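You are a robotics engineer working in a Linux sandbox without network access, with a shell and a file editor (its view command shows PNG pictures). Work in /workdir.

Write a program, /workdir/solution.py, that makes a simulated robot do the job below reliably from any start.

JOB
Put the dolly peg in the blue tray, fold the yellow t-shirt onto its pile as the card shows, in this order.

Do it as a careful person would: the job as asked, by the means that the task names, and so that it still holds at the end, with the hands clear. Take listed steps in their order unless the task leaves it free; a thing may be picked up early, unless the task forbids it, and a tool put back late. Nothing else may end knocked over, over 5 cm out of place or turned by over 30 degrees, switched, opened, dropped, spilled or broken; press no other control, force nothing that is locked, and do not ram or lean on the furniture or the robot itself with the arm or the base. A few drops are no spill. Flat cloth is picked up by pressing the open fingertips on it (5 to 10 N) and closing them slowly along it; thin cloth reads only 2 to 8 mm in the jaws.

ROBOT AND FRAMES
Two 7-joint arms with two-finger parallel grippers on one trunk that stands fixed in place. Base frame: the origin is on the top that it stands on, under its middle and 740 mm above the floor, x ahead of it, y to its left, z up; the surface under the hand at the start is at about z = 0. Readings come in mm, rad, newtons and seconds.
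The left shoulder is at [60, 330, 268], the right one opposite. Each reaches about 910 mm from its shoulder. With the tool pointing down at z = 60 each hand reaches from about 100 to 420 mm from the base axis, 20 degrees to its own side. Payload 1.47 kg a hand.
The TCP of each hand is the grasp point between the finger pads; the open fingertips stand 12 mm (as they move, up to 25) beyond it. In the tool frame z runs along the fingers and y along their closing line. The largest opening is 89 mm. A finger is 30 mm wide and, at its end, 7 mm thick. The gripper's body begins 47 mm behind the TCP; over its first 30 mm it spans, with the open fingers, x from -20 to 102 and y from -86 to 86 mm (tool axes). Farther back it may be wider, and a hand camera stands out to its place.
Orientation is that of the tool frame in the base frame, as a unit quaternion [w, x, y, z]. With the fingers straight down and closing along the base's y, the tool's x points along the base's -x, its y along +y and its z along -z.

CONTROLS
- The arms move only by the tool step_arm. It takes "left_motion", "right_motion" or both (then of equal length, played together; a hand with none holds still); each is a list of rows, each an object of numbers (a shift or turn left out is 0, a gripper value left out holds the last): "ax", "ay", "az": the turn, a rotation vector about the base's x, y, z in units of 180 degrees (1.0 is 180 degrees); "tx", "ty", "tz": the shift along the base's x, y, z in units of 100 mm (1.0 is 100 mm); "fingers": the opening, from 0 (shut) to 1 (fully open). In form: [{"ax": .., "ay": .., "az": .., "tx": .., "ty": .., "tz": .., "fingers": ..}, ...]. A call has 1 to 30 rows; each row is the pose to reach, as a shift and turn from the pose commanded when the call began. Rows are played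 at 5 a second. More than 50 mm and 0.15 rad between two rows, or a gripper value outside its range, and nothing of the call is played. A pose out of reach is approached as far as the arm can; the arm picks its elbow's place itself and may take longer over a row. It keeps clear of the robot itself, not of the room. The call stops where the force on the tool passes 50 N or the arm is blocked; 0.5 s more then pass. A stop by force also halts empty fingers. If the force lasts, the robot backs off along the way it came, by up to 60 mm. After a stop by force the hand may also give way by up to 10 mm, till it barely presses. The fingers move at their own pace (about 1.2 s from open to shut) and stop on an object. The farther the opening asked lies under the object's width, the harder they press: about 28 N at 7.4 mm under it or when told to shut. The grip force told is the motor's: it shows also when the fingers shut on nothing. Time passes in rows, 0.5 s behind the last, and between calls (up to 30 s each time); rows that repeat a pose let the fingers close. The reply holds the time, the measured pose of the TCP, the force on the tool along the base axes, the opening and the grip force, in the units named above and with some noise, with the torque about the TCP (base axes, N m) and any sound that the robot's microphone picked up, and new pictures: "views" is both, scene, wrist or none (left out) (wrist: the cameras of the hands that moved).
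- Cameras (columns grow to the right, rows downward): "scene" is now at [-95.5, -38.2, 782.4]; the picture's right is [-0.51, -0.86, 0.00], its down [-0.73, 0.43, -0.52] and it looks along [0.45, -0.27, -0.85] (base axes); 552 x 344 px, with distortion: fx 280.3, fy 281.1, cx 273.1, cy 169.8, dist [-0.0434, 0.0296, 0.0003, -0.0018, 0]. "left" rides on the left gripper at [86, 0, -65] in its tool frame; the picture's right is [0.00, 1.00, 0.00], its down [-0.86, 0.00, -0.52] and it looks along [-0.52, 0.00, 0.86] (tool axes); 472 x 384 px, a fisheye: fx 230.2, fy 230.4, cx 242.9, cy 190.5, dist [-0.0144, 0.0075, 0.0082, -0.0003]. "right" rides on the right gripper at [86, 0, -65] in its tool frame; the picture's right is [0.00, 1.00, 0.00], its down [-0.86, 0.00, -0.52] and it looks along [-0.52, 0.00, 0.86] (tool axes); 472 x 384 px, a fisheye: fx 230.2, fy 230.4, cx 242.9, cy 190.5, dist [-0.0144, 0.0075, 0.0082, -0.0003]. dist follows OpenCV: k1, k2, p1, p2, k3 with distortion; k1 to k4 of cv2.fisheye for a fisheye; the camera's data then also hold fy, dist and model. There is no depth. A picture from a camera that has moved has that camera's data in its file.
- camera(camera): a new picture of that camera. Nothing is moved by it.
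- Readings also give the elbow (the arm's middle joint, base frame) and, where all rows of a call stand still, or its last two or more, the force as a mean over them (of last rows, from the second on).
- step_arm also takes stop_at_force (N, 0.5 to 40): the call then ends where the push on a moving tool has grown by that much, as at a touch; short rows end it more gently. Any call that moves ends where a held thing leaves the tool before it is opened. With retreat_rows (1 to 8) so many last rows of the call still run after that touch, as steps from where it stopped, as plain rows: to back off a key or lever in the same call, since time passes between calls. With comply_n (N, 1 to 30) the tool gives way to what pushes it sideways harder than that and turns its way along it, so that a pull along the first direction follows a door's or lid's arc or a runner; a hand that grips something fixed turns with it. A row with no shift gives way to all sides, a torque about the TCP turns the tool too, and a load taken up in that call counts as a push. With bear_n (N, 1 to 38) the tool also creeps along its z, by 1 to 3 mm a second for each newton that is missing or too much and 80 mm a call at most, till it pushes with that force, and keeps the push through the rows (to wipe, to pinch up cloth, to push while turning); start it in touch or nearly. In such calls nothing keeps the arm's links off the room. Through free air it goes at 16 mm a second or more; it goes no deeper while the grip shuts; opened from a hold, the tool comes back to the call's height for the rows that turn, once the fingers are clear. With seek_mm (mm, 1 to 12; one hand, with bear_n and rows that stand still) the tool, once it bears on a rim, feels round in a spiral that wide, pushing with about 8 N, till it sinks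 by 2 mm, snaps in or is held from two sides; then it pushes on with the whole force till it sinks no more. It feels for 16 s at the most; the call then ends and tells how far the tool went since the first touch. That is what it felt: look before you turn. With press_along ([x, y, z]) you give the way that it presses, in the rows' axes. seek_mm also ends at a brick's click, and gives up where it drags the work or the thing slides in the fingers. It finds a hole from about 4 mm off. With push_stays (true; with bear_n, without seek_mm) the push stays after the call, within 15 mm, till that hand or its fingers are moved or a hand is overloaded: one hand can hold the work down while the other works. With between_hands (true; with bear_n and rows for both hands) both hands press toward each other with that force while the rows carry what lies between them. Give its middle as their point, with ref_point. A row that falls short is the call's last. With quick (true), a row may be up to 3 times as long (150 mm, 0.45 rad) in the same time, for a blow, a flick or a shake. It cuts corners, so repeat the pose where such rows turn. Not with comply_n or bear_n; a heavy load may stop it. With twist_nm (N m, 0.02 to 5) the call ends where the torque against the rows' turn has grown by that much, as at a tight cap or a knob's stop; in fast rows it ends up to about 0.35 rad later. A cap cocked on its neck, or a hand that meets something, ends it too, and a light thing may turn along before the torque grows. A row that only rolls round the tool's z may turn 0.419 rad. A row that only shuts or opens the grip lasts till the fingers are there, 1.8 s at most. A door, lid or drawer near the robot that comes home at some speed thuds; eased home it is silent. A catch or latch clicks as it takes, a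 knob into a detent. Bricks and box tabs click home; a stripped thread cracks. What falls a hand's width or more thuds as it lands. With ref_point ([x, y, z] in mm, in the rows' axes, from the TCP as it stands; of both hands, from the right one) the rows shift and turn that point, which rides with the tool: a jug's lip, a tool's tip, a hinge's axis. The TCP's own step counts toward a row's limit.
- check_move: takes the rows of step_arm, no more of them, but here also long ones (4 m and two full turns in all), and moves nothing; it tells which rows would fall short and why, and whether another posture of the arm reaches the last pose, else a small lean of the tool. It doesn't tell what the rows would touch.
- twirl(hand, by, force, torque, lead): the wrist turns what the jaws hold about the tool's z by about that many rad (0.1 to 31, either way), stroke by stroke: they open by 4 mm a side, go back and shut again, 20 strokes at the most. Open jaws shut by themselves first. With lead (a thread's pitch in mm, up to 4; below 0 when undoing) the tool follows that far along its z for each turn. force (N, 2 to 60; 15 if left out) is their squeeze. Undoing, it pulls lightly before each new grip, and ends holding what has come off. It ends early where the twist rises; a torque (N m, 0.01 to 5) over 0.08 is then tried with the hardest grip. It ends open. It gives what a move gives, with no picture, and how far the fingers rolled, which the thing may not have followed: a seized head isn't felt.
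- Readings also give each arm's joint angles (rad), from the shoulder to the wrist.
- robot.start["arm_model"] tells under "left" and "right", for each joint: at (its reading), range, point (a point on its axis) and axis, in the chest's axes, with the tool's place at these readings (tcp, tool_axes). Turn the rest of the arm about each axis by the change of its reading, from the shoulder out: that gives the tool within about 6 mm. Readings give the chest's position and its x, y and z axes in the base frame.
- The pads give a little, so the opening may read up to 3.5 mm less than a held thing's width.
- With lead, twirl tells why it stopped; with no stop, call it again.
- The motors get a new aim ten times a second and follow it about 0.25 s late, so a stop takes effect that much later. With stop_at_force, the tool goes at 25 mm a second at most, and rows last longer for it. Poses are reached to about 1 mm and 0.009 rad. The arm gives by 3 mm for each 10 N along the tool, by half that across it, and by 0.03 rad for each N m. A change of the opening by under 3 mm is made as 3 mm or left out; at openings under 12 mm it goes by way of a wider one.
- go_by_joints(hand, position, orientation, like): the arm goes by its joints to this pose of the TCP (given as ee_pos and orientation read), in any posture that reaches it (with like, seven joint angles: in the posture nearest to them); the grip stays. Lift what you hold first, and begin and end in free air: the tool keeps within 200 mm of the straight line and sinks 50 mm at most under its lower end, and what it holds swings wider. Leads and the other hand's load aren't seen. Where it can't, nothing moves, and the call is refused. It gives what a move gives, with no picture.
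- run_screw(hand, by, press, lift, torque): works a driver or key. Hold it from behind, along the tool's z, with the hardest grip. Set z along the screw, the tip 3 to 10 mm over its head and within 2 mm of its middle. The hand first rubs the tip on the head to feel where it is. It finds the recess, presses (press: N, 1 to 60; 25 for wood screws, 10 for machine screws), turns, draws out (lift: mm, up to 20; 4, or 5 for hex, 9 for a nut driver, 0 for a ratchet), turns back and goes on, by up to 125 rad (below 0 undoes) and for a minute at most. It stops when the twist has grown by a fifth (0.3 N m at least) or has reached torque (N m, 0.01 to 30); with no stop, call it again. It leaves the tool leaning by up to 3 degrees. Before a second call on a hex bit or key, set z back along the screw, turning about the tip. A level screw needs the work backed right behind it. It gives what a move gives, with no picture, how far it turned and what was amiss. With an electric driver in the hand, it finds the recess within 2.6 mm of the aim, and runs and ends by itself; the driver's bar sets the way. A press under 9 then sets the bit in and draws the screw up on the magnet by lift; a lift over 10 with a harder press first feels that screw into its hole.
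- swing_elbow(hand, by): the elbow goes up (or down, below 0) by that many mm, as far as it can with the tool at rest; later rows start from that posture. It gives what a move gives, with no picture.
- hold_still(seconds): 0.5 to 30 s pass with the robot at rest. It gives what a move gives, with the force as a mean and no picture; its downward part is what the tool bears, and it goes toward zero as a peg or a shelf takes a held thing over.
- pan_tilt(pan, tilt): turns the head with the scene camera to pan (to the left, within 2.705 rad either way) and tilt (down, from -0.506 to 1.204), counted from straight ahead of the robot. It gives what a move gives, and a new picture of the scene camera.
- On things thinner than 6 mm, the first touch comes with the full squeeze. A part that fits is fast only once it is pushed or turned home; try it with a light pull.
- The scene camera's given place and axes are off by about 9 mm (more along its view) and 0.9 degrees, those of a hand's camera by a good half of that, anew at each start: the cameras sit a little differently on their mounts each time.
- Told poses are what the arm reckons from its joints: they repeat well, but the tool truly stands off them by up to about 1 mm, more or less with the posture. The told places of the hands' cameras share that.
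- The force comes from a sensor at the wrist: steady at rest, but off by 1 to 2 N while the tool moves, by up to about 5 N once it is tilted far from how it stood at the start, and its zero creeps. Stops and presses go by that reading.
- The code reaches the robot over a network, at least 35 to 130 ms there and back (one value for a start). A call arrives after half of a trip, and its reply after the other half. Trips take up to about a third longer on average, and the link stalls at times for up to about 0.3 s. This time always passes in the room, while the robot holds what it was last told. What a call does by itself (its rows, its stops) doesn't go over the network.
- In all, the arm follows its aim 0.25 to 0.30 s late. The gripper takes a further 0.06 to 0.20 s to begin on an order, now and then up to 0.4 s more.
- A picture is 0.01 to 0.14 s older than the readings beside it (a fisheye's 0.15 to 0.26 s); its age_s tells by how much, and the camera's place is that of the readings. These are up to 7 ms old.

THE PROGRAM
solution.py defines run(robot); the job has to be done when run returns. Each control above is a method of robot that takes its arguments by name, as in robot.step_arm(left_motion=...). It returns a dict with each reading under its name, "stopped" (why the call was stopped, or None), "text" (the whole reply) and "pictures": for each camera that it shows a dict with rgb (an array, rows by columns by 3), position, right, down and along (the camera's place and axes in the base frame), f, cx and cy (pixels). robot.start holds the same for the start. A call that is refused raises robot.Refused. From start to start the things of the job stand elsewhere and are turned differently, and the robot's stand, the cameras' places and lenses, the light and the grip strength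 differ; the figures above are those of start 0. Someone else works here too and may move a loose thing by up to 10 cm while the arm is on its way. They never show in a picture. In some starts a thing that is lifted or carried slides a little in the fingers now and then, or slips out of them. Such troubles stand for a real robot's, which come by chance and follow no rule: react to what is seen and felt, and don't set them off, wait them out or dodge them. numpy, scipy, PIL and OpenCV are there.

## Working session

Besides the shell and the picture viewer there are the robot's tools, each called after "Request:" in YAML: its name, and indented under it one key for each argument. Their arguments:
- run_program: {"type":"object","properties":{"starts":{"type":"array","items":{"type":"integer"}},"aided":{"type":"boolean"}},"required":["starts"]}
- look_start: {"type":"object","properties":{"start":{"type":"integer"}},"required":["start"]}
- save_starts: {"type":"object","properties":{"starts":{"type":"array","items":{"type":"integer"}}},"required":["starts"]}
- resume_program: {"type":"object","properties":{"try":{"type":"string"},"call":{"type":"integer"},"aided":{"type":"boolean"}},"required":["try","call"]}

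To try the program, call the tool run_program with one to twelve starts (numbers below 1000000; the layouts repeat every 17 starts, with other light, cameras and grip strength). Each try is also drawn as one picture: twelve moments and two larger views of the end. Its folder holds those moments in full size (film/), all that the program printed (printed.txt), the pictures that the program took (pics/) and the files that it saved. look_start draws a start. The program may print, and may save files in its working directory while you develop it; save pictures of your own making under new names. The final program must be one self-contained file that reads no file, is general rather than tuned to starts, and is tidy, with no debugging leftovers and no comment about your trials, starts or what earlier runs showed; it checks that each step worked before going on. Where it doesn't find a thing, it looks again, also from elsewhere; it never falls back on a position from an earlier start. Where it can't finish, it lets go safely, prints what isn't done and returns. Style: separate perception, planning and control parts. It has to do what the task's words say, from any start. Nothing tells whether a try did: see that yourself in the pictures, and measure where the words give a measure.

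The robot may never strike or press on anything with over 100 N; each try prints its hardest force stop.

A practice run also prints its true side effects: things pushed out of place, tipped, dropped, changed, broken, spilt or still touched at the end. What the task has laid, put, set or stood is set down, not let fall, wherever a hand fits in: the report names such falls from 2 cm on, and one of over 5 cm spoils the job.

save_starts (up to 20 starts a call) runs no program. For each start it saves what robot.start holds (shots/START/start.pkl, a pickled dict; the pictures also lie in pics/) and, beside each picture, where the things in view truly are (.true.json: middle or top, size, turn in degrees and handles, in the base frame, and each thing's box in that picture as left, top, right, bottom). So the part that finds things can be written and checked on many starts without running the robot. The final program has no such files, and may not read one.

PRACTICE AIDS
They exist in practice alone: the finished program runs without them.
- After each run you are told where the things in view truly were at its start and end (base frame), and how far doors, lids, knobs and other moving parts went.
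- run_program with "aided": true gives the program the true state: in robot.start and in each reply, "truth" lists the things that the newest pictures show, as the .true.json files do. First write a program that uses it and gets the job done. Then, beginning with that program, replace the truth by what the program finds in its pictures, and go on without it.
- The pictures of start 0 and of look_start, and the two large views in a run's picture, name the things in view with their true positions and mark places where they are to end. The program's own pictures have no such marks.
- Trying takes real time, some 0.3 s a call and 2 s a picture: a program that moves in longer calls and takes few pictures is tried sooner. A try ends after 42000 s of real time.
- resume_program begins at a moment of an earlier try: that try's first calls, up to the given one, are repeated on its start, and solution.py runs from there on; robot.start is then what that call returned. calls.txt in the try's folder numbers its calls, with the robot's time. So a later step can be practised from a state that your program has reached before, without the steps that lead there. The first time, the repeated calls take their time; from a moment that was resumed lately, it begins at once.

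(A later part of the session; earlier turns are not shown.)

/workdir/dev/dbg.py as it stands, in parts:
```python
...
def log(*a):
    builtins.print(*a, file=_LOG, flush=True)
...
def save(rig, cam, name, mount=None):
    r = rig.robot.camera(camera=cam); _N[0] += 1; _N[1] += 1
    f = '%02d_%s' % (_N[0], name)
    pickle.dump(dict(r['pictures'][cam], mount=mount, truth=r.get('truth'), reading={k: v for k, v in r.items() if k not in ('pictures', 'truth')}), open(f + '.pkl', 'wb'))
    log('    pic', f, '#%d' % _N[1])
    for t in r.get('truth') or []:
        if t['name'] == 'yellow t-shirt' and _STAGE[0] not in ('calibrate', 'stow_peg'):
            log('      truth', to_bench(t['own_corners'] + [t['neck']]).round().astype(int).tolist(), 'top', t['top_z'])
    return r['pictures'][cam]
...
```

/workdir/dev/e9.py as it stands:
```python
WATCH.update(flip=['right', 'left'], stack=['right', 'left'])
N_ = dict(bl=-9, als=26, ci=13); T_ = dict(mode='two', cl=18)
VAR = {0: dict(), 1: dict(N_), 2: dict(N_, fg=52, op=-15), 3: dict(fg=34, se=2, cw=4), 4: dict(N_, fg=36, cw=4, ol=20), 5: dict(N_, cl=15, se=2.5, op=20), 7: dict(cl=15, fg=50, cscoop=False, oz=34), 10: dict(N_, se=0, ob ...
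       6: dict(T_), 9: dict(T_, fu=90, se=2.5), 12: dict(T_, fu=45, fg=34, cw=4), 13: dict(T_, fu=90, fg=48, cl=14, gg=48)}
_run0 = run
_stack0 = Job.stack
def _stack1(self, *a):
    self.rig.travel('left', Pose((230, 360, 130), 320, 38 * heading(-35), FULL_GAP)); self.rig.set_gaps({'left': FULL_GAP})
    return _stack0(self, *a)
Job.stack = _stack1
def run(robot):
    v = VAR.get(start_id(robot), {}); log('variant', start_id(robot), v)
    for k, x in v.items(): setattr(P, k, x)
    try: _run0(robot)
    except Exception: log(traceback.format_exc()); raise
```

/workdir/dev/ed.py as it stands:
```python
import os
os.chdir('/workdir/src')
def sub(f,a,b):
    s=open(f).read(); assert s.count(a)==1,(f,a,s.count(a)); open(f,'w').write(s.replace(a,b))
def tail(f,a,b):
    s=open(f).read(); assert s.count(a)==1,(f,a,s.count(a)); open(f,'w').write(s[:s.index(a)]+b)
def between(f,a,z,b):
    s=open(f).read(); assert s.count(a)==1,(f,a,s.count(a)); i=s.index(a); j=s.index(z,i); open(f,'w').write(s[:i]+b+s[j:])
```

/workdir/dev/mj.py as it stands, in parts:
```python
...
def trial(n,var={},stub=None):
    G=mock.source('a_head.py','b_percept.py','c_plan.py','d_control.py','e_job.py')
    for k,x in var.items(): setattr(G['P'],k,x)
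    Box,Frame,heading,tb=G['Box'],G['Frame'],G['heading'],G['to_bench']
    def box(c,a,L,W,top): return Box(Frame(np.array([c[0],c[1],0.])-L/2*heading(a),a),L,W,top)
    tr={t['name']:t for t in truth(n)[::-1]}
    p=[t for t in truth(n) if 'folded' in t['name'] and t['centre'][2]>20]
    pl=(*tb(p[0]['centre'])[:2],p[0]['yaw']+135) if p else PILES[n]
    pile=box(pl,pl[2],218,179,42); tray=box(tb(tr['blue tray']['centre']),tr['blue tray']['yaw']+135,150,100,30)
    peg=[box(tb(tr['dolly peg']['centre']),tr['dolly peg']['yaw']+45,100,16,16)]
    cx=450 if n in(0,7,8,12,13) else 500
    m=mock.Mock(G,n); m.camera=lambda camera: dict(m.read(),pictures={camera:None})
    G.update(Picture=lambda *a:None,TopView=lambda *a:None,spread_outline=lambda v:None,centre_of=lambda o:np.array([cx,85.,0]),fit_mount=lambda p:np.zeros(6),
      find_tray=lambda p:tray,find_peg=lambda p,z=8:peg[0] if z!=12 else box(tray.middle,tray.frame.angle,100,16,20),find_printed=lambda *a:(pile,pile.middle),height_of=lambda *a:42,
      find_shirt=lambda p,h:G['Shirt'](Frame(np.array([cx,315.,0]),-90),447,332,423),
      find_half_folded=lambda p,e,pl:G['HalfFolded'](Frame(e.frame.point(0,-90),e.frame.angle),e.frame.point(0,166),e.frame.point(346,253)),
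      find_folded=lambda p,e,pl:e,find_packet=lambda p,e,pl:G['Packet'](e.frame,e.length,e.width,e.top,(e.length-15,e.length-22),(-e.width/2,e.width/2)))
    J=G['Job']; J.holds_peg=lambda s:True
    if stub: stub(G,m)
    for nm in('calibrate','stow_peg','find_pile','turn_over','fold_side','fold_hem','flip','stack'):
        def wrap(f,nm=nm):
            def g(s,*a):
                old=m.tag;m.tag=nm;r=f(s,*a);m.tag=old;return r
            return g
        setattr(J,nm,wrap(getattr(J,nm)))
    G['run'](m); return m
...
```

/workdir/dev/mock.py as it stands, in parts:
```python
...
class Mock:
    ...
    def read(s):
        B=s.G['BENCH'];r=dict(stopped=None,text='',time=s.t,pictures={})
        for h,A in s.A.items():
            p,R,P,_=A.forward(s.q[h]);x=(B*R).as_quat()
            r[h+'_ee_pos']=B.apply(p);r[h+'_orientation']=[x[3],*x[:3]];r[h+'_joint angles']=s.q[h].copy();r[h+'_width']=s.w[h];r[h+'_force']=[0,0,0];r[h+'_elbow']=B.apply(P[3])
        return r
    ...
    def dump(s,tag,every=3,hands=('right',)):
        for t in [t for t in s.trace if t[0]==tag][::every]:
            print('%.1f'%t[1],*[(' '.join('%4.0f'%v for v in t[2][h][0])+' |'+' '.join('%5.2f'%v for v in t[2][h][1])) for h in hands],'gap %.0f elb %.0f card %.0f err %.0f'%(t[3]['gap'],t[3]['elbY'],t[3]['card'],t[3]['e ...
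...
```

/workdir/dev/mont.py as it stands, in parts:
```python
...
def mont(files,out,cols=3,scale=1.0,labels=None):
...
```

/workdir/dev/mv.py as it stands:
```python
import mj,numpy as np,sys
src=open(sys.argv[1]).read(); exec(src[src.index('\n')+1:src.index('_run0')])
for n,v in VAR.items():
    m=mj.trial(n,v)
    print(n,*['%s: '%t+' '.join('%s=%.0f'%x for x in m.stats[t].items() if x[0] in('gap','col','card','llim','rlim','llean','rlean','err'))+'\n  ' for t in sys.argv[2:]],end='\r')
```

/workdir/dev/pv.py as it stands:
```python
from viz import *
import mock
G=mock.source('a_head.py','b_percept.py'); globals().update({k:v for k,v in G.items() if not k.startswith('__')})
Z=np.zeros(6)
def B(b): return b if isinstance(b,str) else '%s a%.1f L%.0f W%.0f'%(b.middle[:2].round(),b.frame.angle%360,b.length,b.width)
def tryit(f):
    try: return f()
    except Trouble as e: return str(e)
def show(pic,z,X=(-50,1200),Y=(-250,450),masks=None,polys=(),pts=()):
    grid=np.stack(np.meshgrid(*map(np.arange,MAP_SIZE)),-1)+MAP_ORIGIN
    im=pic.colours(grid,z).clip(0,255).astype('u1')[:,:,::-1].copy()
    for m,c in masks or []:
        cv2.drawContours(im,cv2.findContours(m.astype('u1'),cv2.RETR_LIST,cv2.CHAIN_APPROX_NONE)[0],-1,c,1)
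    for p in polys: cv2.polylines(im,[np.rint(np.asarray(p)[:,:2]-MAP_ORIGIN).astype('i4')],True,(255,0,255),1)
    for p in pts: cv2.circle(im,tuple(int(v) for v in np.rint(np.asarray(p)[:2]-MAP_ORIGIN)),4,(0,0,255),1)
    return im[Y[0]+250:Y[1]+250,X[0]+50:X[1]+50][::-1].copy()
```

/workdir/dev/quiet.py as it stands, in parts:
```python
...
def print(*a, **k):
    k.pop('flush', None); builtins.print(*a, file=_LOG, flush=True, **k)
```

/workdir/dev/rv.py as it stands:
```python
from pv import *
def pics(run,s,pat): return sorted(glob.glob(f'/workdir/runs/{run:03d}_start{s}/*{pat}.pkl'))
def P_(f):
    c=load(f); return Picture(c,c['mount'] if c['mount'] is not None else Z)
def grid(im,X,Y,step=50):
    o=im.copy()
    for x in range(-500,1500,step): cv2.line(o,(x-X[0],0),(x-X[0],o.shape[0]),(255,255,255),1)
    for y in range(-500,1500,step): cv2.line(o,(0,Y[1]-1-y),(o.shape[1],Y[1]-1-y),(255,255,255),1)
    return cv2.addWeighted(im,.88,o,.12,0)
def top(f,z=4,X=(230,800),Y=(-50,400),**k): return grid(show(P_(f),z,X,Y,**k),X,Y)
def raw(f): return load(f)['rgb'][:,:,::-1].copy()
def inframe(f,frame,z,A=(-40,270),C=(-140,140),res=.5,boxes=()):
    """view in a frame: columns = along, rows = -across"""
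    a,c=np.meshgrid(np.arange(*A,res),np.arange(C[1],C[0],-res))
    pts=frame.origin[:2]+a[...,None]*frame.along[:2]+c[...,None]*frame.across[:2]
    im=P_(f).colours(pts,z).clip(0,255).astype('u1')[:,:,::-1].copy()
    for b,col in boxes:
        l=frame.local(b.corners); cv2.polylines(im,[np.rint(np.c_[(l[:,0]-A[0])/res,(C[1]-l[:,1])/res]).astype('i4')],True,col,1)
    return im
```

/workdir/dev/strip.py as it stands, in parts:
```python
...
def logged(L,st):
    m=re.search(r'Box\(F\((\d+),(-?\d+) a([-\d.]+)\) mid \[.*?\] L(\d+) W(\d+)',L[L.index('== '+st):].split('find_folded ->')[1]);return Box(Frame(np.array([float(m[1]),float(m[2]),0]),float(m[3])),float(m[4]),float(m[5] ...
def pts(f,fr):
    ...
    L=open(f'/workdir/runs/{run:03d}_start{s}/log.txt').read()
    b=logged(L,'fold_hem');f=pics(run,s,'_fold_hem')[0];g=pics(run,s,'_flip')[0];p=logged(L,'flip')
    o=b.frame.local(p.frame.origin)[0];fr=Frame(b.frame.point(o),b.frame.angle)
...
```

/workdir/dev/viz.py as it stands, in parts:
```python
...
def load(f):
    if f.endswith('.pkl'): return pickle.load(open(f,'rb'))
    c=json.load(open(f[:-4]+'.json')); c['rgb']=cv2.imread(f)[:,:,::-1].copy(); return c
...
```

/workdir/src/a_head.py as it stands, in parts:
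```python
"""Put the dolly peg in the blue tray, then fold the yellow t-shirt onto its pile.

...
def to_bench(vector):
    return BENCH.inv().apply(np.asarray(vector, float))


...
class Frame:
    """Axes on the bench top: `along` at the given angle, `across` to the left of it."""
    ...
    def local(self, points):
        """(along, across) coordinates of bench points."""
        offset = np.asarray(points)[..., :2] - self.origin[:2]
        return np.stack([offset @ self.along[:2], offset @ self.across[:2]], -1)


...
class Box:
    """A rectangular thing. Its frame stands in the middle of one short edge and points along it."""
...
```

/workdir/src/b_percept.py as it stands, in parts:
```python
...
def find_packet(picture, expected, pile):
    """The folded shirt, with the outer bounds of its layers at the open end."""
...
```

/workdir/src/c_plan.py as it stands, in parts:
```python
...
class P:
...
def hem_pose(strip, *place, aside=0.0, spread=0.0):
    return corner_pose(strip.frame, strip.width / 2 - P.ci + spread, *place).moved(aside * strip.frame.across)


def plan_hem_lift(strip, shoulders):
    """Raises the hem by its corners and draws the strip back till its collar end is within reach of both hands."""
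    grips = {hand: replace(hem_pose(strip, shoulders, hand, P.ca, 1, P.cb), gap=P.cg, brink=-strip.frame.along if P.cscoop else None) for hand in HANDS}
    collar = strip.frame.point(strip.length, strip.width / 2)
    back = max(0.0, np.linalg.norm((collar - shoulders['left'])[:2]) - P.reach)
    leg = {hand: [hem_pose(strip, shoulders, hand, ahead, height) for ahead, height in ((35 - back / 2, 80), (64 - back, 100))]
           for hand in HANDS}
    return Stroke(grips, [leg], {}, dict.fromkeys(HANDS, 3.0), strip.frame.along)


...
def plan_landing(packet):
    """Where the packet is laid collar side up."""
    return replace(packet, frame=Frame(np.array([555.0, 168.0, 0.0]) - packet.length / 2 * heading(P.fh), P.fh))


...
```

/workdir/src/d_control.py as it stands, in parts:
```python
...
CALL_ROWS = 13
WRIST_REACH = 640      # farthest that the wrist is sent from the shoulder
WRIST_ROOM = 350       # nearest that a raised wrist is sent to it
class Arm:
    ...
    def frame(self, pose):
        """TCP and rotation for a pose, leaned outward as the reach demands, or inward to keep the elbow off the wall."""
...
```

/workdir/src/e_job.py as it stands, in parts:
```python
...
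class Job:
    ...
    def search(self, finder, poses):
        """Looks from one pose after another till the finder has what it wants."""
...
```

```bash
cd /workdir/dev; sed -i "s/for t in sys.argv\[2:\]\],end='\\\\r')/for t in sys.argv[2:] if t in m.stats],end='\\\\n')/; s/+'\\\\n  ' for/+' |' for/" mv.py; cat mv.py | tail -1; python3 mv.py e9.py fold_hem flip stack 2>&1 | tail -50
```

```text
    print(n,*['%s: '%t+' '.join('%s=%.0f'%x for x in m.stats[t].items() if x[0] in('gap','col','card','llim','rlim','llean','rlean','err'))+' |' for t in sys.argv[2:] if t in m.stats],end='\n')
0 fold_hem: gap=46 col=127 card=82 llim=78 llean=-31 rlim=0 rlean=-22 err=-45 | stack: gap=300 col=214 card=95 llim=112 llean=-0 rlim=22 rlean=-28 err=-0 |
1 fold_hem: gap=57 col=129 card=88 llim=78 llean=-32 rlim=0 rlean=-22 err=-46 | stack: gap=294 col=224 card=75 llim=112 llean=-0 rlim=20 rlean=-28 err=-0 |
2 fold_hem: gap=49 col=122 card=81 llim=78 llean=-32 rlim=0 rlean=-22 err=-42 | stack: gap=299 col=216 card=6 llim=112 llean=-0 rlim=21 rlean=-28 err=-0 |
3 fold_hem: gap=46 col=126 card=78 llim=79 llean=-32 rlim=0 rlean=-22 err=-45 | stack: gap=300 col=215 card=89 llim=112 llean=-0 rlim=22 rlean=-28 err=-0 |
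4 fold_hem: gap=49 col=121 card=75 llim=79 llean=-32 rlim=0 rlean=-22 err=-41 | stack: gap=300 col=215 card=74 llim=112 llean=-0 rlim=22 rlean=-32 err=-0 |
5 fold_hem: gap=49 col=121 card=84 llim=79 llean=-29 rlim=0 rlean=-22 err=-43 | stack: gap=297 col=216 card=82 llim=112 llean=-0 rlim=22 rlean=-28 err=-0 |
7 fold_hem: gap=46 col=131 card=86 llim=78 llean=-29 rlim=19 rlean=-22 err=-0 | stack: gap=298 col=214 card=63 llim=112 llean=-0 rlim=22 rlean=-28 err=-0 |
10 fold_hem: gap=50 col=126 card=83 llim=79 llean=-32 rlim=0 rlean=-22 err=-34 | stack: gap=297 col=219 card=73 llim=112 llean=-0 rlim=21 rlean=-42 err=-0 |
Traceback (most recent call last):
  File "/workdir/dev/mv.py", line 4, in <module>
    m=mj.trial(n,v)
  File "/workdir/dev/mj.py", line 30, in trial
    G['run'](m); return m
    ~~~~~~~~^^^
  File "e_job.py", line 186, in run
  File "e_job.py", line 181, in run
  File "/workdir/dev/mj.py", line 27, in g
    old=m.tag;m.tag=nm;r=f(s,*a);m.tag=old;return r
                         ~^^^^^^
  File "e_job.py", line 162, in flip
  File "e_job.py", line 131, in perform
  File "d_control.py", line 146, in move
  File "d_control.py", line 122, in _follow
  File "d_control.py", line 114, in _play
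  File "d_control.py", line 94, in _call
  File "/workdir/dev/mock.py", line 57, in step_arm
    assert np.linalg.norm(d-last[h][0])<=50 and (R*last[h][1].inv()).magnitude()<=.15
           ^^^^^^^^^^^^^^^^^^^^^^^^^^^^^^^^^^^^^^^^^^^^^^^^^^^^^^^^^^^^^^^^^^^^^^^^^^
AssertionError
```

```bash
cd /workdir/dev; python3 - <<'E'
import mj,numpy as np,pickle
print(np.array(pickle.load(open('/workdir/shots/0/start.pkl','rb'))['arm_model']['right']['range']).round(2).tolist())
m=mj.trial(0,{})
T=[t for t in m.trace if t[0]=='fold_hem']
m.trace=T[22:50]; m.dump('fold_hem',1)
keep=[]
def stub(G,m): keep.append(m)
try: mj.trial(6,dict(mode='two',cl=18),stub)
except AssertionError: pass
m=keep[0]; m.trace=[t for t in m.trace if t[0]=='flip'][-22:]; m.dump('flip',1,('left','right'))
E
```

```text
[[-3.05, 3.05], [-2.02, 2.06], [-3.05, 3.05], [-0.05, 3.16], [-3.05, 3.05], [-1.66, 3.11], [-3.05, 3.05]]
113.4  295  111   99 | 0.72 -0.26 -0.00  2.69  0.00  0.82  2.84 gap 62 elb -214 card 154 err -0
113.6  295  109   61 | 0.72 -0.19 -0.00  2.79  0.00  0.59  2.84 gap 78 elb -195 card 154 err -0
113.8  295  108   28 | 0.72 -0.09 -0.00  2.86  0.00  0.38  2.84 gap 83 elb -166 card 154 err -0
114.6  295  108   31 | 0.72 -0.10 -0.00  2.86  0.00  0.39  2.84 gap 83 elb -170 card 154 err -0
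114.8  295  108   31 | 0.72 -0.10 -0.00  2.86  0.00  0.39  2.84 gap 83 elb -170 card 154 err -0
115.0  295  108   31 | 0.72 -0.10 -0.00  2.86  0.00  0.39  2.84 gap 83 elb -170 card 154 err -0
115.2  295  108   31 | 0.72 -0.10 -0.00  2.86  0.00  0.39  2.84 gap 83 elb -170 card 154 err -0
116.0  292  107   28 | 0.49 -0.11  0.29  2.88 -0.33  0.35  3.05 gap 90 elb -169 card 154 err -45
116.8  292  107   28 | 0.45 -0.11  0.33  2.88 -0.35  0.34  3.05 gap 90 elb -169 card 154 err -7
117.6  291  107   28 | 0.30 -0.12  0.49  2.89 -0.42  0.33  3.05 gap 90 elb -169 card 154 err -26
118.4  290  106   27 | 0.04 -0.15  0.80  2.90 -0.48  0.31  3.05 gap 90 elb -172 card 154 err -32
119.2  288  105   27 |-0.23 -0.26  1.18  2.94 -0.38  0.24  3.05 gap 96 elb -180 card 154 err -7
120.0  288  105   27 |-0.24 -0.27  1.18  2.94 -0.38  0.24  3.05 gap 96 elb -180 card 154 err -0
120.8  290  106   32 |-0.06 -0.22  0.96  2.91 -0.23  0.31  2.96 gap 93 elb -182 card 154 err -0
121.0  292  107   38 | 0.07 -0.20  0.79  2.89 -0.06  0.38  2.84 gap 91 elb -184 card 154 err -0
121.2  293  108   44 | 0.13 -0.20  0.69  2.85  0.10  0.45  2.75 gap 85 elb -185 card 154 err -0
121.4  295  109   50 | 0.16 -0.19  0.61  2.81  0.22  0.53  2.69 gap 80 elb -184 card 154 err -0
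122.2  269  116   78 | 0.21 -0.26  0.63  2.74  0.24  0.70  2.67 gap 73 elb -202 card 154 err -0
122.4  243  124  106 | 0.25 -0.29  0.65  2.65  0.23  0.84  2.66 gap 63 elb -213 card 154 err -0
122.6  221  130  115 | 0.29 -0.31  0.67  2.63  0.25  0.86  2.65 gap 67 elb -218 card 154 err -0
122.8  198  135  125 | 0.32 -0.31  0.70  2.60  0.26  0.88  2.64 gap 71 elb -222 card 154 err -0
123.6  232  127  139 | 0.28 -0.36  0.63  2.59  0.26  0.97  2.64 gap 64 elb -233 card 154 err -0
123.8  265  119  154 | 0.22 -0.39  0.57  2.57  0.24  1.06  2.65 gap 58 elb -237 card 154 err -0
124.0  299  111  168 | 0.16 -0.41  0.51  2.54  0.21  1.14  2.66 gap 53 elb -236 card 154 err -0
124.2  332  103  182 | 0.10 -0.40  0.46  2.50  0.17  1.22  2.69 gap 48 elb -231 card 154 err -0
124.4  356   97  180 | 0.06 -0.40  0.41  2.51  0.17  1.20  2.68 gap 56 elb -229 card 154 err -0
124.6  379   91  178 | 0.01 -0.39  0.37  2.52  0.18  1.19  2.67 gap 64 elb -225 card 154 err -0
124.8  402   85  176 |-0.03 -0.37  0.32  2.52  0.18  1.18  2.66 gap 66 elb -219 card 154 err -0
152.5  498  215  241 | 0.77  1.25  0.36  0.05 -0.08  1.80  1.37  461   66  240 | 0.02 -0.42  0.13  2.38  0.05  1.31  2.80 gap 71 elb -237 card 154 err -0
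153.3  502  230  242 | 0.76  1.26  0.36  0.04 -0.08  1.78  1.48  485   81  241 | 0.02 -0.35  0.10  2.33  0.02  1.27  2.67 gap 70 elb -224 card 154 err -0
153.5  507  244  244 | 0.74  1.26  0.35  0.04 -0.08  1.77  1.58  509   96  241 | 0.03 -0.28  0.07  2.27  0.01  1.23  2.54 gap 71 elb -210 card 154 err -0
153.7  512  258  245 | 0.72  1.26  0.35  0.04 -0.08  1.75  1.69  533  110  242 | 0.03 -0.21  0.05  2.21 -0.00  1.19  2.40 gap 75 elb -196 card 154 err -0
153.9  517  272  246 | 0.70  1.26  0.35  0.04 -0.08  1.73  1.80  557  125  242 | 0.04 -0.14  0.03  2.15 -0.01  1.16  2.26 gap 80 elb -182 card 154 err -0
154.1  522  286  247 | 0.68  1.25  0.34  0.06 -0.08  1.70  1.90  581  140  243 | 0.03 -0.07  0.01  2.08  0.00  1.13  2.11 gap 87 elb -168 card 154 err -0
154.3  530  296  246 | 0.68  1.27  0.33  0.03 -0.08  1.67  2.01  604  163  242 | 0.04  0.03 -0.00  1.96  0.00  1.15  1.98 gap 83 elb -145 card 154 err -0
154.5  538  306  245 | 0.67  1.29  0.32  0.02 -0.09  1.64  2.12  627  185  241 | 0.03  0.14  0.00  1.83  0.00  1.17  1.85 gap 81 elb -123 card 153 err -0
154.7  546  316  244 | 0.67  1.29  0.31  0.01 -0.09  1.60  2.24  651  208  240 | 0.03  0.25  0.01  1.69 -0.00  1.20  1.72 gap 82 elb -101 card 150 err -0
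154.9  554  326  243 | 0.66  1.30  0.30  0.02 -0.10  1.56  2.35  674  230  239 | 0.01  0.37  0.02  1.53 -0.01  1.24  1.59 gap 86 elb -80 card 146 err -0
155.1  562  336  242 | 0.65  1.29  0.28  0.05 -0.11  1.51  2.47  697  253  238 | 0.00  0.49  0.03  1.35 -0.02  1.30  1.47 gap 92 elb -59 card 142 err -0
155.9  555  323  216 | 0.68  1.36  0.28 -0.03 -0.11  1.56  2.49  689  240  213 |-0.00  0.44  0.03  1.49 -0.01  1.20  1.46 gap 89 elb -68 card 143 err -0
156.1  546  307  180 | 0.71  1.42  0.27 -0.05 -0.12  1.59  2.50  681  227  188 |-0.01  0.41  0.03  1.62 -0.01  1.11  1.46 gap 84 elb -75 card 144 err -11
156.3  386  227  -58 | 0.82  1.75  0.27 -0.05 -0.12  1.93  2.49  669  207  168 |-0.02  0.35  0.03  1.76 -0.01  1.03  1.45 gap 95 elb -86 card 146 err -222
156.5  178  202 -137 | 0.92  2.04  0.26 -0.05 -0.12  2.37  2.46  656  188  149 |-0.03  0.30  0.03  1.89 -0.01  0.95  1.44 gap 242 elb -95 card 147 err -412
156.7  276  216  -41 | 0.87  1.80  0.25 -0.05 -0.13  2.33  2.50  644  168  129 |-0.03  0.26  0.02  2.01 -0.01  0.87  1.42 gap 106 elb -104 card 148 err -363
156.9  186  192 -121 | 0.95  2.01  0.25 -0.05 -0.13  2.39  2.50  632  149  113 |-0.04  0.23  0.02  2.11 -0.01  0.80  1.41 gap 190 elb -111 card 149 err -413
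157.1  173  194  -92 | 0.97  2.00  0.25 -0.05 -0.14  2.50  2.51  621  131   98 |-0.05  0.19  0.02  2.21 -0.00  0.74  1.40 gap 170 elb -118 card 150 err -462
157.3  163  183 -111 | 1.00  2.03  0.25 -0.05 -0.13  2.47  2.54  609  113   82 |-0.06  0.17  0.01  2.30 -0.00  0.67  1.39 gap 171 elb -123 card 151 err -452
157.5  144  178 -110 | 1.03  2.06  0.24 -0.05 -0.14  2.52  2.56  599   96   69 |-0.07  0.15  0.01  2.38 -0.00  0.62  1.37 gap 172 elb -128 card 151 err -479
157.7  142  170 -111 | 1.06  2.06  0.24 -0.05 -0.14  2.52  2.59  588   79   56 |-0.07  0.13  0.00  2.45 -0.00  0.56  1.36 gap 161 elb -133 card 135 err -477
157.9  136  157 -110 | 1.10  2.06  0.23 -0.05 -0.14  2.52  2.62  575   58   48 |-0.09  0.09 -0.01  2.54  0.00  0.51  1.34 gap 151 elb -141 card 115 err -478
```

```bash
cd /workdir/dev; cat > p16.py <<'E'
from ed import *
sub('c_plan.py',"brink=-strip.frame.along if P.cscoop else None)","brink=-strip.frame.along if P.cscoop and hand == 'left' else None)")
sub('c_plan.py',"np.array([555.0, 168.0, 0.0])","np.array([530.0, 165.0, 0.0])")
sub('c_plan.py',"    leg = {hand: [hem_pose(strip, shoulders, hand, ahead, height) for ahead","    leg = {hand: [hem_pose(strip, shoulders, hand, ahead, height, spread=P.cw) for ahead")
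E
python3 p16.py; python3 - <<'E'
s=open('/workdir/dev/e9.py').read()
a=s.index('N_ =');b=s.index('_run0 =')
s=s[:a]+'''N_ = dict(bl=-9, als=26, ci=13); T_ = dict(mode='two', cl=18)
VAR = {0: dict(), 1: dict(N_, cw=3), 2: dict(N_, fg=52, op=15, cw=6), 3: dict(fg=34, se=2, cw=4), 4: dict(N_, fg=36, cw=4, ol=20), 5: dict(N_, cl=15, se=2.5, op=20), 7: dict(cl=15, fg=50, cscoop=False, oz=34, cw=7), 10: dict(N_, se=0, ob=-15, fs=34, cw=2),
       6: dict(T_, cw=3), 9: dict(T_, fu=90, se=2.5, cw=6), 12: dict(T_, fu=45, fg=34, cw=4), 13: dict(T_, fu=90, fg=48, cl=14, gg=48)}
'''+s[b:]
open('/workdir/dev/e9.py','w').write(s)
E
python3 mv.py e9.py fold_hem flip stack 2>&1 | tail -50
```

```text
0 fold_hem: gap=46 col=131 card=82 llim=78 llean=-31 rlim=19 rlean=-22 err=-0 | stack: gap=300 col=214 card=95 llim=112 llean=-0 rlim=22 rlean=-28 err=-0 |
1 fold_hem: gap=57 col=133 card=86 llim=78 llean=-32 rlim=21 rlean=-22 err=-0 | stack: gap=294 col=224 card=75 llim=112 llean=-0 rlim=20 rlean=-28 err=-0 |
2 fold_hem: gap=49 col=128 card=76 llim=78 llean=-32 rlim=19 rlean=-22 err=-0 | stack: gap=299 col=216 card=52 llim=112 llean=-0 rlim=21 rlean=-28 err=-0 |
3 fold_hem: gap=46 col=131 card=78 llim=79 llean=-32 rlim=19 rlean=-22 err=-0 | stack: gap=300 col=215 card=89 llim=112 llean=-0 rlim=22 rlean=-28 err=-0 |
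4 fold_hem: gap=49 col=127 card=75 llim=79 llean=-32 rlim=19 rlean=-22 err=-0 | stack: gap=300 col=215 card=74 llim=112 llean=-0 rlim=22 rlean=-32 err=-0 |
5 fold_hem: gap=49 col=128 card=84 llim=79 llean=-29 rlim=19 rlean=-22 err=-0 | stack: gap=297 col=216 card=82 llim=112 llean=-0 rlim=22 rlean=-28 err=-0 |
7 fold_hem: gap=46 col=131 card=80 llim=78 llean=-29 rlim=19 rlean=-22 err=-0 | stack: gap=298 col=214 card=63 llim=112 llean=-0 rlim=22 rlean=-28 err=-0 |
10 fold_hem: gap=50 col=129 card=81 llim=79 llean=-32 rlim=20 rlean=-22 err=-0 | stack: gap=297 col=219 card=73 llim=112 llean=-0 rlim=21 rlean=-42 err=-0 |
Traceback (most recent call last):
  File "/workdir/dev/mv.py", line 4, in <module>
    m=mj.trial(n,v)
  File "/workdir/dev/mj.py", line 30, in trial
    G['run'](m); return m
    ~~~~~~~~^^^
  File "e_job.py", line 186, in run
  File "e_job.py", line 181, in run
  File "/workdir/dev/mj.py", line 27, in g
    old=m.tag;m.tag=nm;r=f(s,*a);m.tag=old;return r
                         ~^^^^^^
  File "e_job.py", line 162, in flip
  File "e_job.py", line 131, in perform
  File "d_control.py", line 146, in move
  File "d_control.py", line 122, in _follow
  File "d_control.py", line 114, in _play
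  File "d_control.py", line 94, in _call
  File "/workdir/dev/mock.py", line 57, in step_arm
    assert np.linalg.norm(d-last[h][0])<=50 and (R*last[h][1].inv()).magnitude()<=.15
           ^^^^^^^^^^^^^^^^^^^^^^^^^^^^^^^^^^^^^^^^^^^^^^^^^^^^^^^^^^^^^^^^^^^^^^^^^^
AssertionError
```

```bash
cd /workdir/dev; sed -i 's/^WRIST_REACH = 640 /WRIST_REACH = 633 /' ../src/d_control.py; python3 mv.py e9.py fold_hem flip stack 2>&1 | tail -50 | cut -c1-300
```

```text
0 fold_hem: gap=46 col=131 card=82 llim=89 llean=-33 rlim=19 rlean=-22 err=-0 | stack: gap=300 col=214 card=100 llim=112 llean=-0 rlim=22 rlean=-28 err=-0 |
1 fold_hem: gap=57 col=133 card=86 llim=88 llean=-34 rlim=21 rlean=-22 err=-0 | stack: gap=294 col=224 card=75 llim=112 llean=-0 rlim=20 rlean=-28 err=-0 |
2 fold_hem: gap=49 col=128 card=76 llim=89 llean=-34 rlim=19 rlean=-22 err=-0 | stack: gap=299 col=216 card=52 llim=112 llean=-0 rlim=21 rlean=-28 err=-0 |
3 fold_hem: gap=46 col=131 card=78 llim=89 llean=-34 rlim=19 rlean=-22 err=-0 | stack: gap=300 col=215 card=90 llim=112 llean=-0 rlim=22 rlean=-28 err=-0 |
4 fold_hem: gap=49 col=127 card=75 llim=89 llean=-34 rlim=19 rlean=-22 err=-0 | stack: gap=300 col=215 card=75 llim=112 llean=-0 rlim=22 rlean=-33 err=-0 |
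5 fold_hem: gap=49 col=128 card=84 llim=89 llean=-31 rlim=19 rlean=-22 err=-0 | stack: gap=297 col=216 card=85 llim=112 llean=-0 rlim=22 rlean=-28 err=-0 |
7 fold_hem: gap=46 col=131 card=80 llim=90 llean=-31 rlim=19 rlean=-22 err=-0 | stack: gap=298 col=214 card=68 llim=112 llean=-0 rlim=22 rlean=-28 err=-0 |
10 fold_hem: gap=50 col=129 card=81 llim=89 llean=-34 rlim=20 rlean=-22 err=-0 | stack: gap=297 col=219 card=80 llim=112 llean=-0 rlim=21 rlean=-44 err=-0 |
6 fold_hem: gap=46 col=131 card=87 llim=89 llean=-29 rlim=19 rlean=-22 err=-0 | flip: gap=48 col=163 card=75 llim=13 llean=-25 rlim=26 rlean=-20 err=-8 | stack: gap=313 col=332 card=63 llim=112 llean=-0 rlim=84 rlean=-42 err=-0 |
9 fold_hem: gap=46 col=131 card=84 llim=89 llean=-29 rlim=19 rlean=-22 err=-0 | flip: gap=48 col=162 card=75 llim=11 llean=-25 rlim=26 rlean=-20 err=-5 | stack: gap=313 col=332 card=59 llim=112 llean=-0 rlim=84 rlean=-28 err=-0 |
Not done: a hand could not follow its way
12 fold_hem: gap=46 col=131 card=86 llim=89 llean=-29 rlim=19 rlean=-22 err=-0 | flip: gap=53 col=200 card=73 llim=0 llean=-25 rlim=44 rlean=-20 err=-10 |
Not done: a hand could not follow its way
13 fold_hem: gap=46 col=131 card=85 llim=89 llean=-31 rlim=19 rlean=-22 err=-0 | flip: gap=45 col=195 card=76 llim=0 llean=-25 rlim=43 rlean=-20 err=-17 |
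```

```bash
cd /workdir/dev; cat > t4.py <<'E'
from rv import *
import re
ims=[];lab=[]
for run,ss in((13,(0,3,4,9,13,14)),(14,(0,1,2,4,5,13))):
  for s in ss:
    L=open(f'/workdir/runs/{run:03d}_start{s}/log.txt').read()
    m=re.search(r'== flip Box\(F\((\d+),(-?\d+) a([-\d.]+)\) mid \[.*?\] L(\d+) W(\d+)',L);e=Box(Frame(np.array([float(m[1]),float(m[2]),0]),float(m[3])),float(m[4]),float(m[5]),14)
    f=pics(run,s,'_flip')[0];p=find_packet(P_(f),e,None)
    im=inframe(f,p.frame,14,A=(-20,260),C=(-120,120),res=.7,boxes=[(p,(255,255,255))])
    for a,c in((p.ends[1],0),(p.ends[0],p.sides[0]+22),(p.ends[0]-24,p.sides[1])): cv2.circle(im,(int((a+20)/.7),int((120-c)/.7)),4,(0,0,255),1)
    ims.append(im);lab.append(f'{run}/{s} L{p.length:.0f} {p.ends[0]:.0f} {p.ends[1]:.0f}')
mont(ims,'m1.png',4,1,lab)
E
python3 t4.py
```

```text
(no output)
```

View /workdir/dev/m1.png

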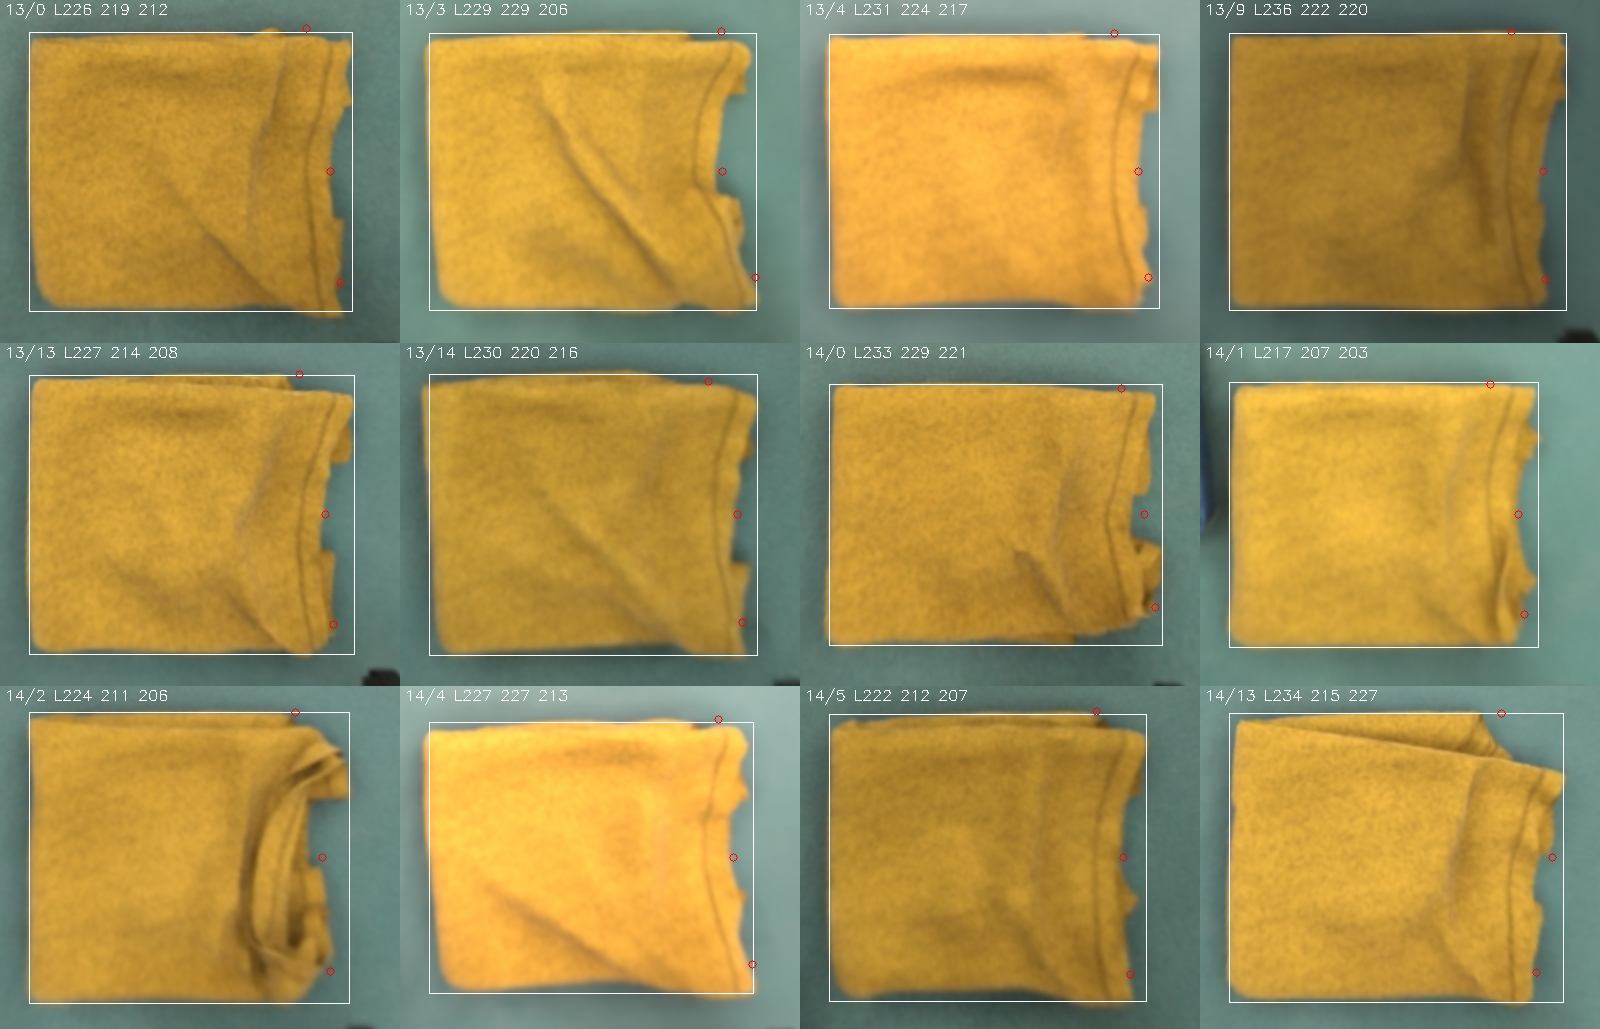

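```bash
cd /workdir/dev; cat > t5.py <<'E'
from rv import *
import re
def boxat(L,key):
    m=re.search(r'Box\(F\((\d+),(-?\d+) a([-\d.]+)\) mid \[.*?\] L(\d+) W(\d+)',L[L.index(key):]);return Box(Frame(np.array([float(m[1]),float(m[2]),0]),float(m[3])),float(m[4]),float(m[5]),14)
def tr(f):
    t=[t for t in load(f)['truth'] if t['name']=='yellow t-shirt'][0]; return to_bench(t['own_corners']+[t['neck']])
for run,ss in((13,(0,1,2,3,4,5,6,9,13,14)),(14,(0,1,2,3,4,5,6,7,13,14))):
  for s in ss:
    L=open(f'/workdir/runs/{run:03d}_start{s}/log.txt').read()
    e=boxat(L,'== flip'); st=boxat(L[L.index('== fold_hem'):],'find_folded ->')
    f=pics(run,s,'_flip')[0];p=find_packet(P_(f),e,None)
    n0=st.frame.local(tr(pics(run,s,'_fold_hem')[0]))[4]; n=e.frame.local(tr(f)); o=e.frame.local(p.frame.origin)
    print(run,s,'stripL %.0f neck0 %s'%(st.length,n0.round()),'| planL %.0f neck %s flapcorners %s fold %s'%(e.length,n[4].round(),n[:2].round().tolist(),o.round()),'| in packet: neck %s L%.0f mouth %.0f'%(p.frame.local(tr(f))[4].round(),p.length,p.ends[1]))
E
python3 t5.py
```

```text
13 0 stripL 438 neck0 [425.   6.] | planL 228 neck [213.  11.] flapcorners [[241.0, -50.0], [246.0, 49.0]] fold [18. -1.] | in packet: neck [194.  20.] L226 mouth 212
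13 1 stripL 439 neck0 [428.   6.] | planL 227 neck [198. -35.] flapcorners [[250.0, -31.0], [253.0, 46.0]] fold [ 18. -28.] | in packet: neck [179. -22.] L238 mouth 226
13 2 stripL 435 neck0 [423.   4.] | planL 228 neck [214.  12.] flapcorners [[231.0, -41.0], [254.0, 48.0]] fold [20. -4.] | in packet: neck [193.  19.] L229 mouth 211
13 3 stripL 434 neck0 [420.   4.] | planL 228 neck [215.  -4.] flapcorners [[241.0, -55.0], [248.0, 39.0]] fold [ 22. -14.] | in packet: neck [193.  17.] L229 mouth 206
13 4 stripL 438 neck0 [427.   9.] | planL 226 neck [209.  13.] flapcorners [[246.0, -38.0], [256.0, 42.0]] fold [20. -6.] | in packet: neck [189.  20.] L231 mouth 217
13 5 stripL 437 neck0 [425.   8.] | planL 228 neck [216.   7.] flapcorners [[238.0, -48.0], [251.0, 54.0]] fold [19. -9.] | in packet: neck [196.  23.] L227 mouth 206
13 6 stripL 437 neck0 [423.  10.] | planL 228 neck [212.  16.] flapcorners [[220.0, -34.0], [253.0, 64.0]] fold [ 20. -11.] | in packet: neck [193.  20.] L235 mouth 210
13 9 stripL 437 neck0 [424.   9.] | planL 227 neck [205.   2.] flapcorners [[241.0, -41.0], [254.0, 47.0]] fold [ 17. -14.] | in packet: neck [188.  15.] L236 mouth 220
13 13 stripL 438 neck0 [424.   5.] | planL 227 neck [213.   2.] flapcorners [[239.0, -44.0], [250.0, 32.0]] fold [ 21. -12.] | in packet: neck [191.  13.] L227 mouth 208
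13 14 stripL 435 neck0 [423.  12.] | planL 227 neck [211.  15.] flapcorners [[253.0, -58.0], [256.0, 30.0]] fold [25. -6.] | in packet: neck [185.  30.] L230 mouth 216
14 0 stripL 445 neck0 [428.   4.] | planL 227 neck [208. -28.] flapcorners [[254.0, -43.0], [242.0, 1.0]] fold [ 18. -33.] | in packet: neck [190.  -9.] L233 mouth 221
14 1 stripL 442 neck0 [431.  -1.] | planL 226 neck [238. -14.] flapcorners [[236.0, -24.0], [245.0, 34.0]] fold [ 31. -14.] | in packet: neck [208.   0.] L217 mouth 203
14 2 stripL 436 neck0 [422.  -6.] | planL 228 neck [225.  -4.] flapcorners [[233.0, -20.0], [247.0, 42.0]] fold [ 27. -15.] | in packet: neck [198.   5.] L224 mouth 206
14 3 stripL 437 neck0 [423.   4.] | planL 228 neck [221.  -1.] flapcorners [[241.0, -32.0], [243.0, 42.0]] fold [ 24. -13.] | in packet: neck [197.  12.] L221 mouth 215
14 4 stripL 439 neck0 [427.   7.] | planL 227 neck [221.   9.] flapcorners [[246.0, -45.0], [251.0, 30.0]] fold [24. -5.] | in packet: neck [196.  24.] L227 mouth 213
14 5 stripL 438 neck0 [425.   4.] | planL 228 neck [227.  10.] flapcorners [[231.0, -36.0], [244.0, 44.0]] fold [23. -7.] | in packet: neck [204.  18.] L222 mouth 207
14 6 stripL 436 neck0 [421.   1.] | planL 227 neck [219.  -6.] flapcorners [[247.0, -44.0], [244.0, 29.0]] fold [ 24. -11.] | in packet: neck [194.   9.] L224 mouth 205
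14 7 stripL 439 neck0 [425.   4.] | planL 227 neck [225.  16.] flapcorners [[259.0, -44.0], [254.0, 29.0]] fold [30.  1.] | in packet: neck [194.  21.] L229 mouth 199
14 13 stripL 441 neck0 [428.   1.] | planL 226 neck [212.  20.] flapcorners [[246.0, -34.0], [256.0, 11.0]] fold [25.  1.] | in packet: neck [188.  16.] L234 mouth 227
14 14 stripL 436 neck0 [424.   6.] | planL 227 neck [226.   4.] flapcorners [[254.0, -39.0], [247.0, 41.0]] fold [ 28. -11.] | in packet: neck [198.  17.] L229 mouth 207
```

```bash
cd /workdir; ls; ls src dev; wc -l src/*; cat dev/e9.py; cat dev/mk.sh
```

```text
__pycache__
dev
pics
runs
shots
solution.py
src
start0
dev:
base.py
cam.py
dbg.py
e1.py
e2.py
e3.py
e4.py
e5.py
e6.py
e7.py
e8.py
e9.py
ed.py
fin.py
ids.py
kin.py
load.txt
m1.png
m2.png
map.py
mj.py
mk.sh
mock.py
mont.py
mv.py
p15.py
p16.py
pics.py
prim.py
pv.py
quiet.py
rv.py
sm.py
solution_014.py
strip.py
t.py
t2.py
t3.py
t4.py
t5.py
tb.py
viz.py

src:
a_head.py
b_percept.py
c_plan.py
d_control.py
e_job.py
  125 src/a_head.py
  294 src/b_percept.py
  221 src/c_plan.py
  209 src/d_control.py
  188 src/e_job.py
 1037 total
WATCH.update(flip=['right', 'left'], stack=['right', 'left'])
N_ = dict(bl=-9, als=26, ci=13); T_ = dict(mode='two', cl=18)
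VAR = {0: dict(), 1: dict(N_, cw=3), 2: dict(N_, fg=52, op=15, cw=6), 3: dict(fg=34, se=2, cw=4), 4: dict(N_, fg=36, cw=4, ol=20), 5: dict(N_, cl=15, se=2.5, op=20), 7: dict(cl=15, fg=50, cscoop=False, oz=34, cw=7), 10: dict(N_, se=0, ob=-15, fs=34, cw=2),
       6: dict(T_, cw=3), 9: dict(T_, fu=90, se=2.5, cw=6), 12: dict(T_, fu=45, fg=34, cw=4), 13: dict(T_, fu=90, fg=48, cl=14, gg=48)}
_run0 = run
_stack0 = Job.stack
def _stack1(self, *a):
    self.rig.travel('left', Pose((230, 360, 130), 320, 38 * heading(-35), FULL_GAP)); self.rig.set_gaps({'left': FULL_GAP})
    return _stack0(self, *a)
Job.stack = _stack1
def run(robot):
    v = VAR.get(start_id(robot), {}); log('variant', start_id(robot), v)
    for k, x in v.items(): setattr(P, k, x)
    try: _run0(robot)
    except Exception: log(traceback.format_exc()); raise
#!/bin/bash
cd /workdir/dev; cat ../src/a_head.py ../src/b_percept.py ../src/c_plan.py ../src/d_control.py ../src/e_job.py "$@" > ../solution.py
```

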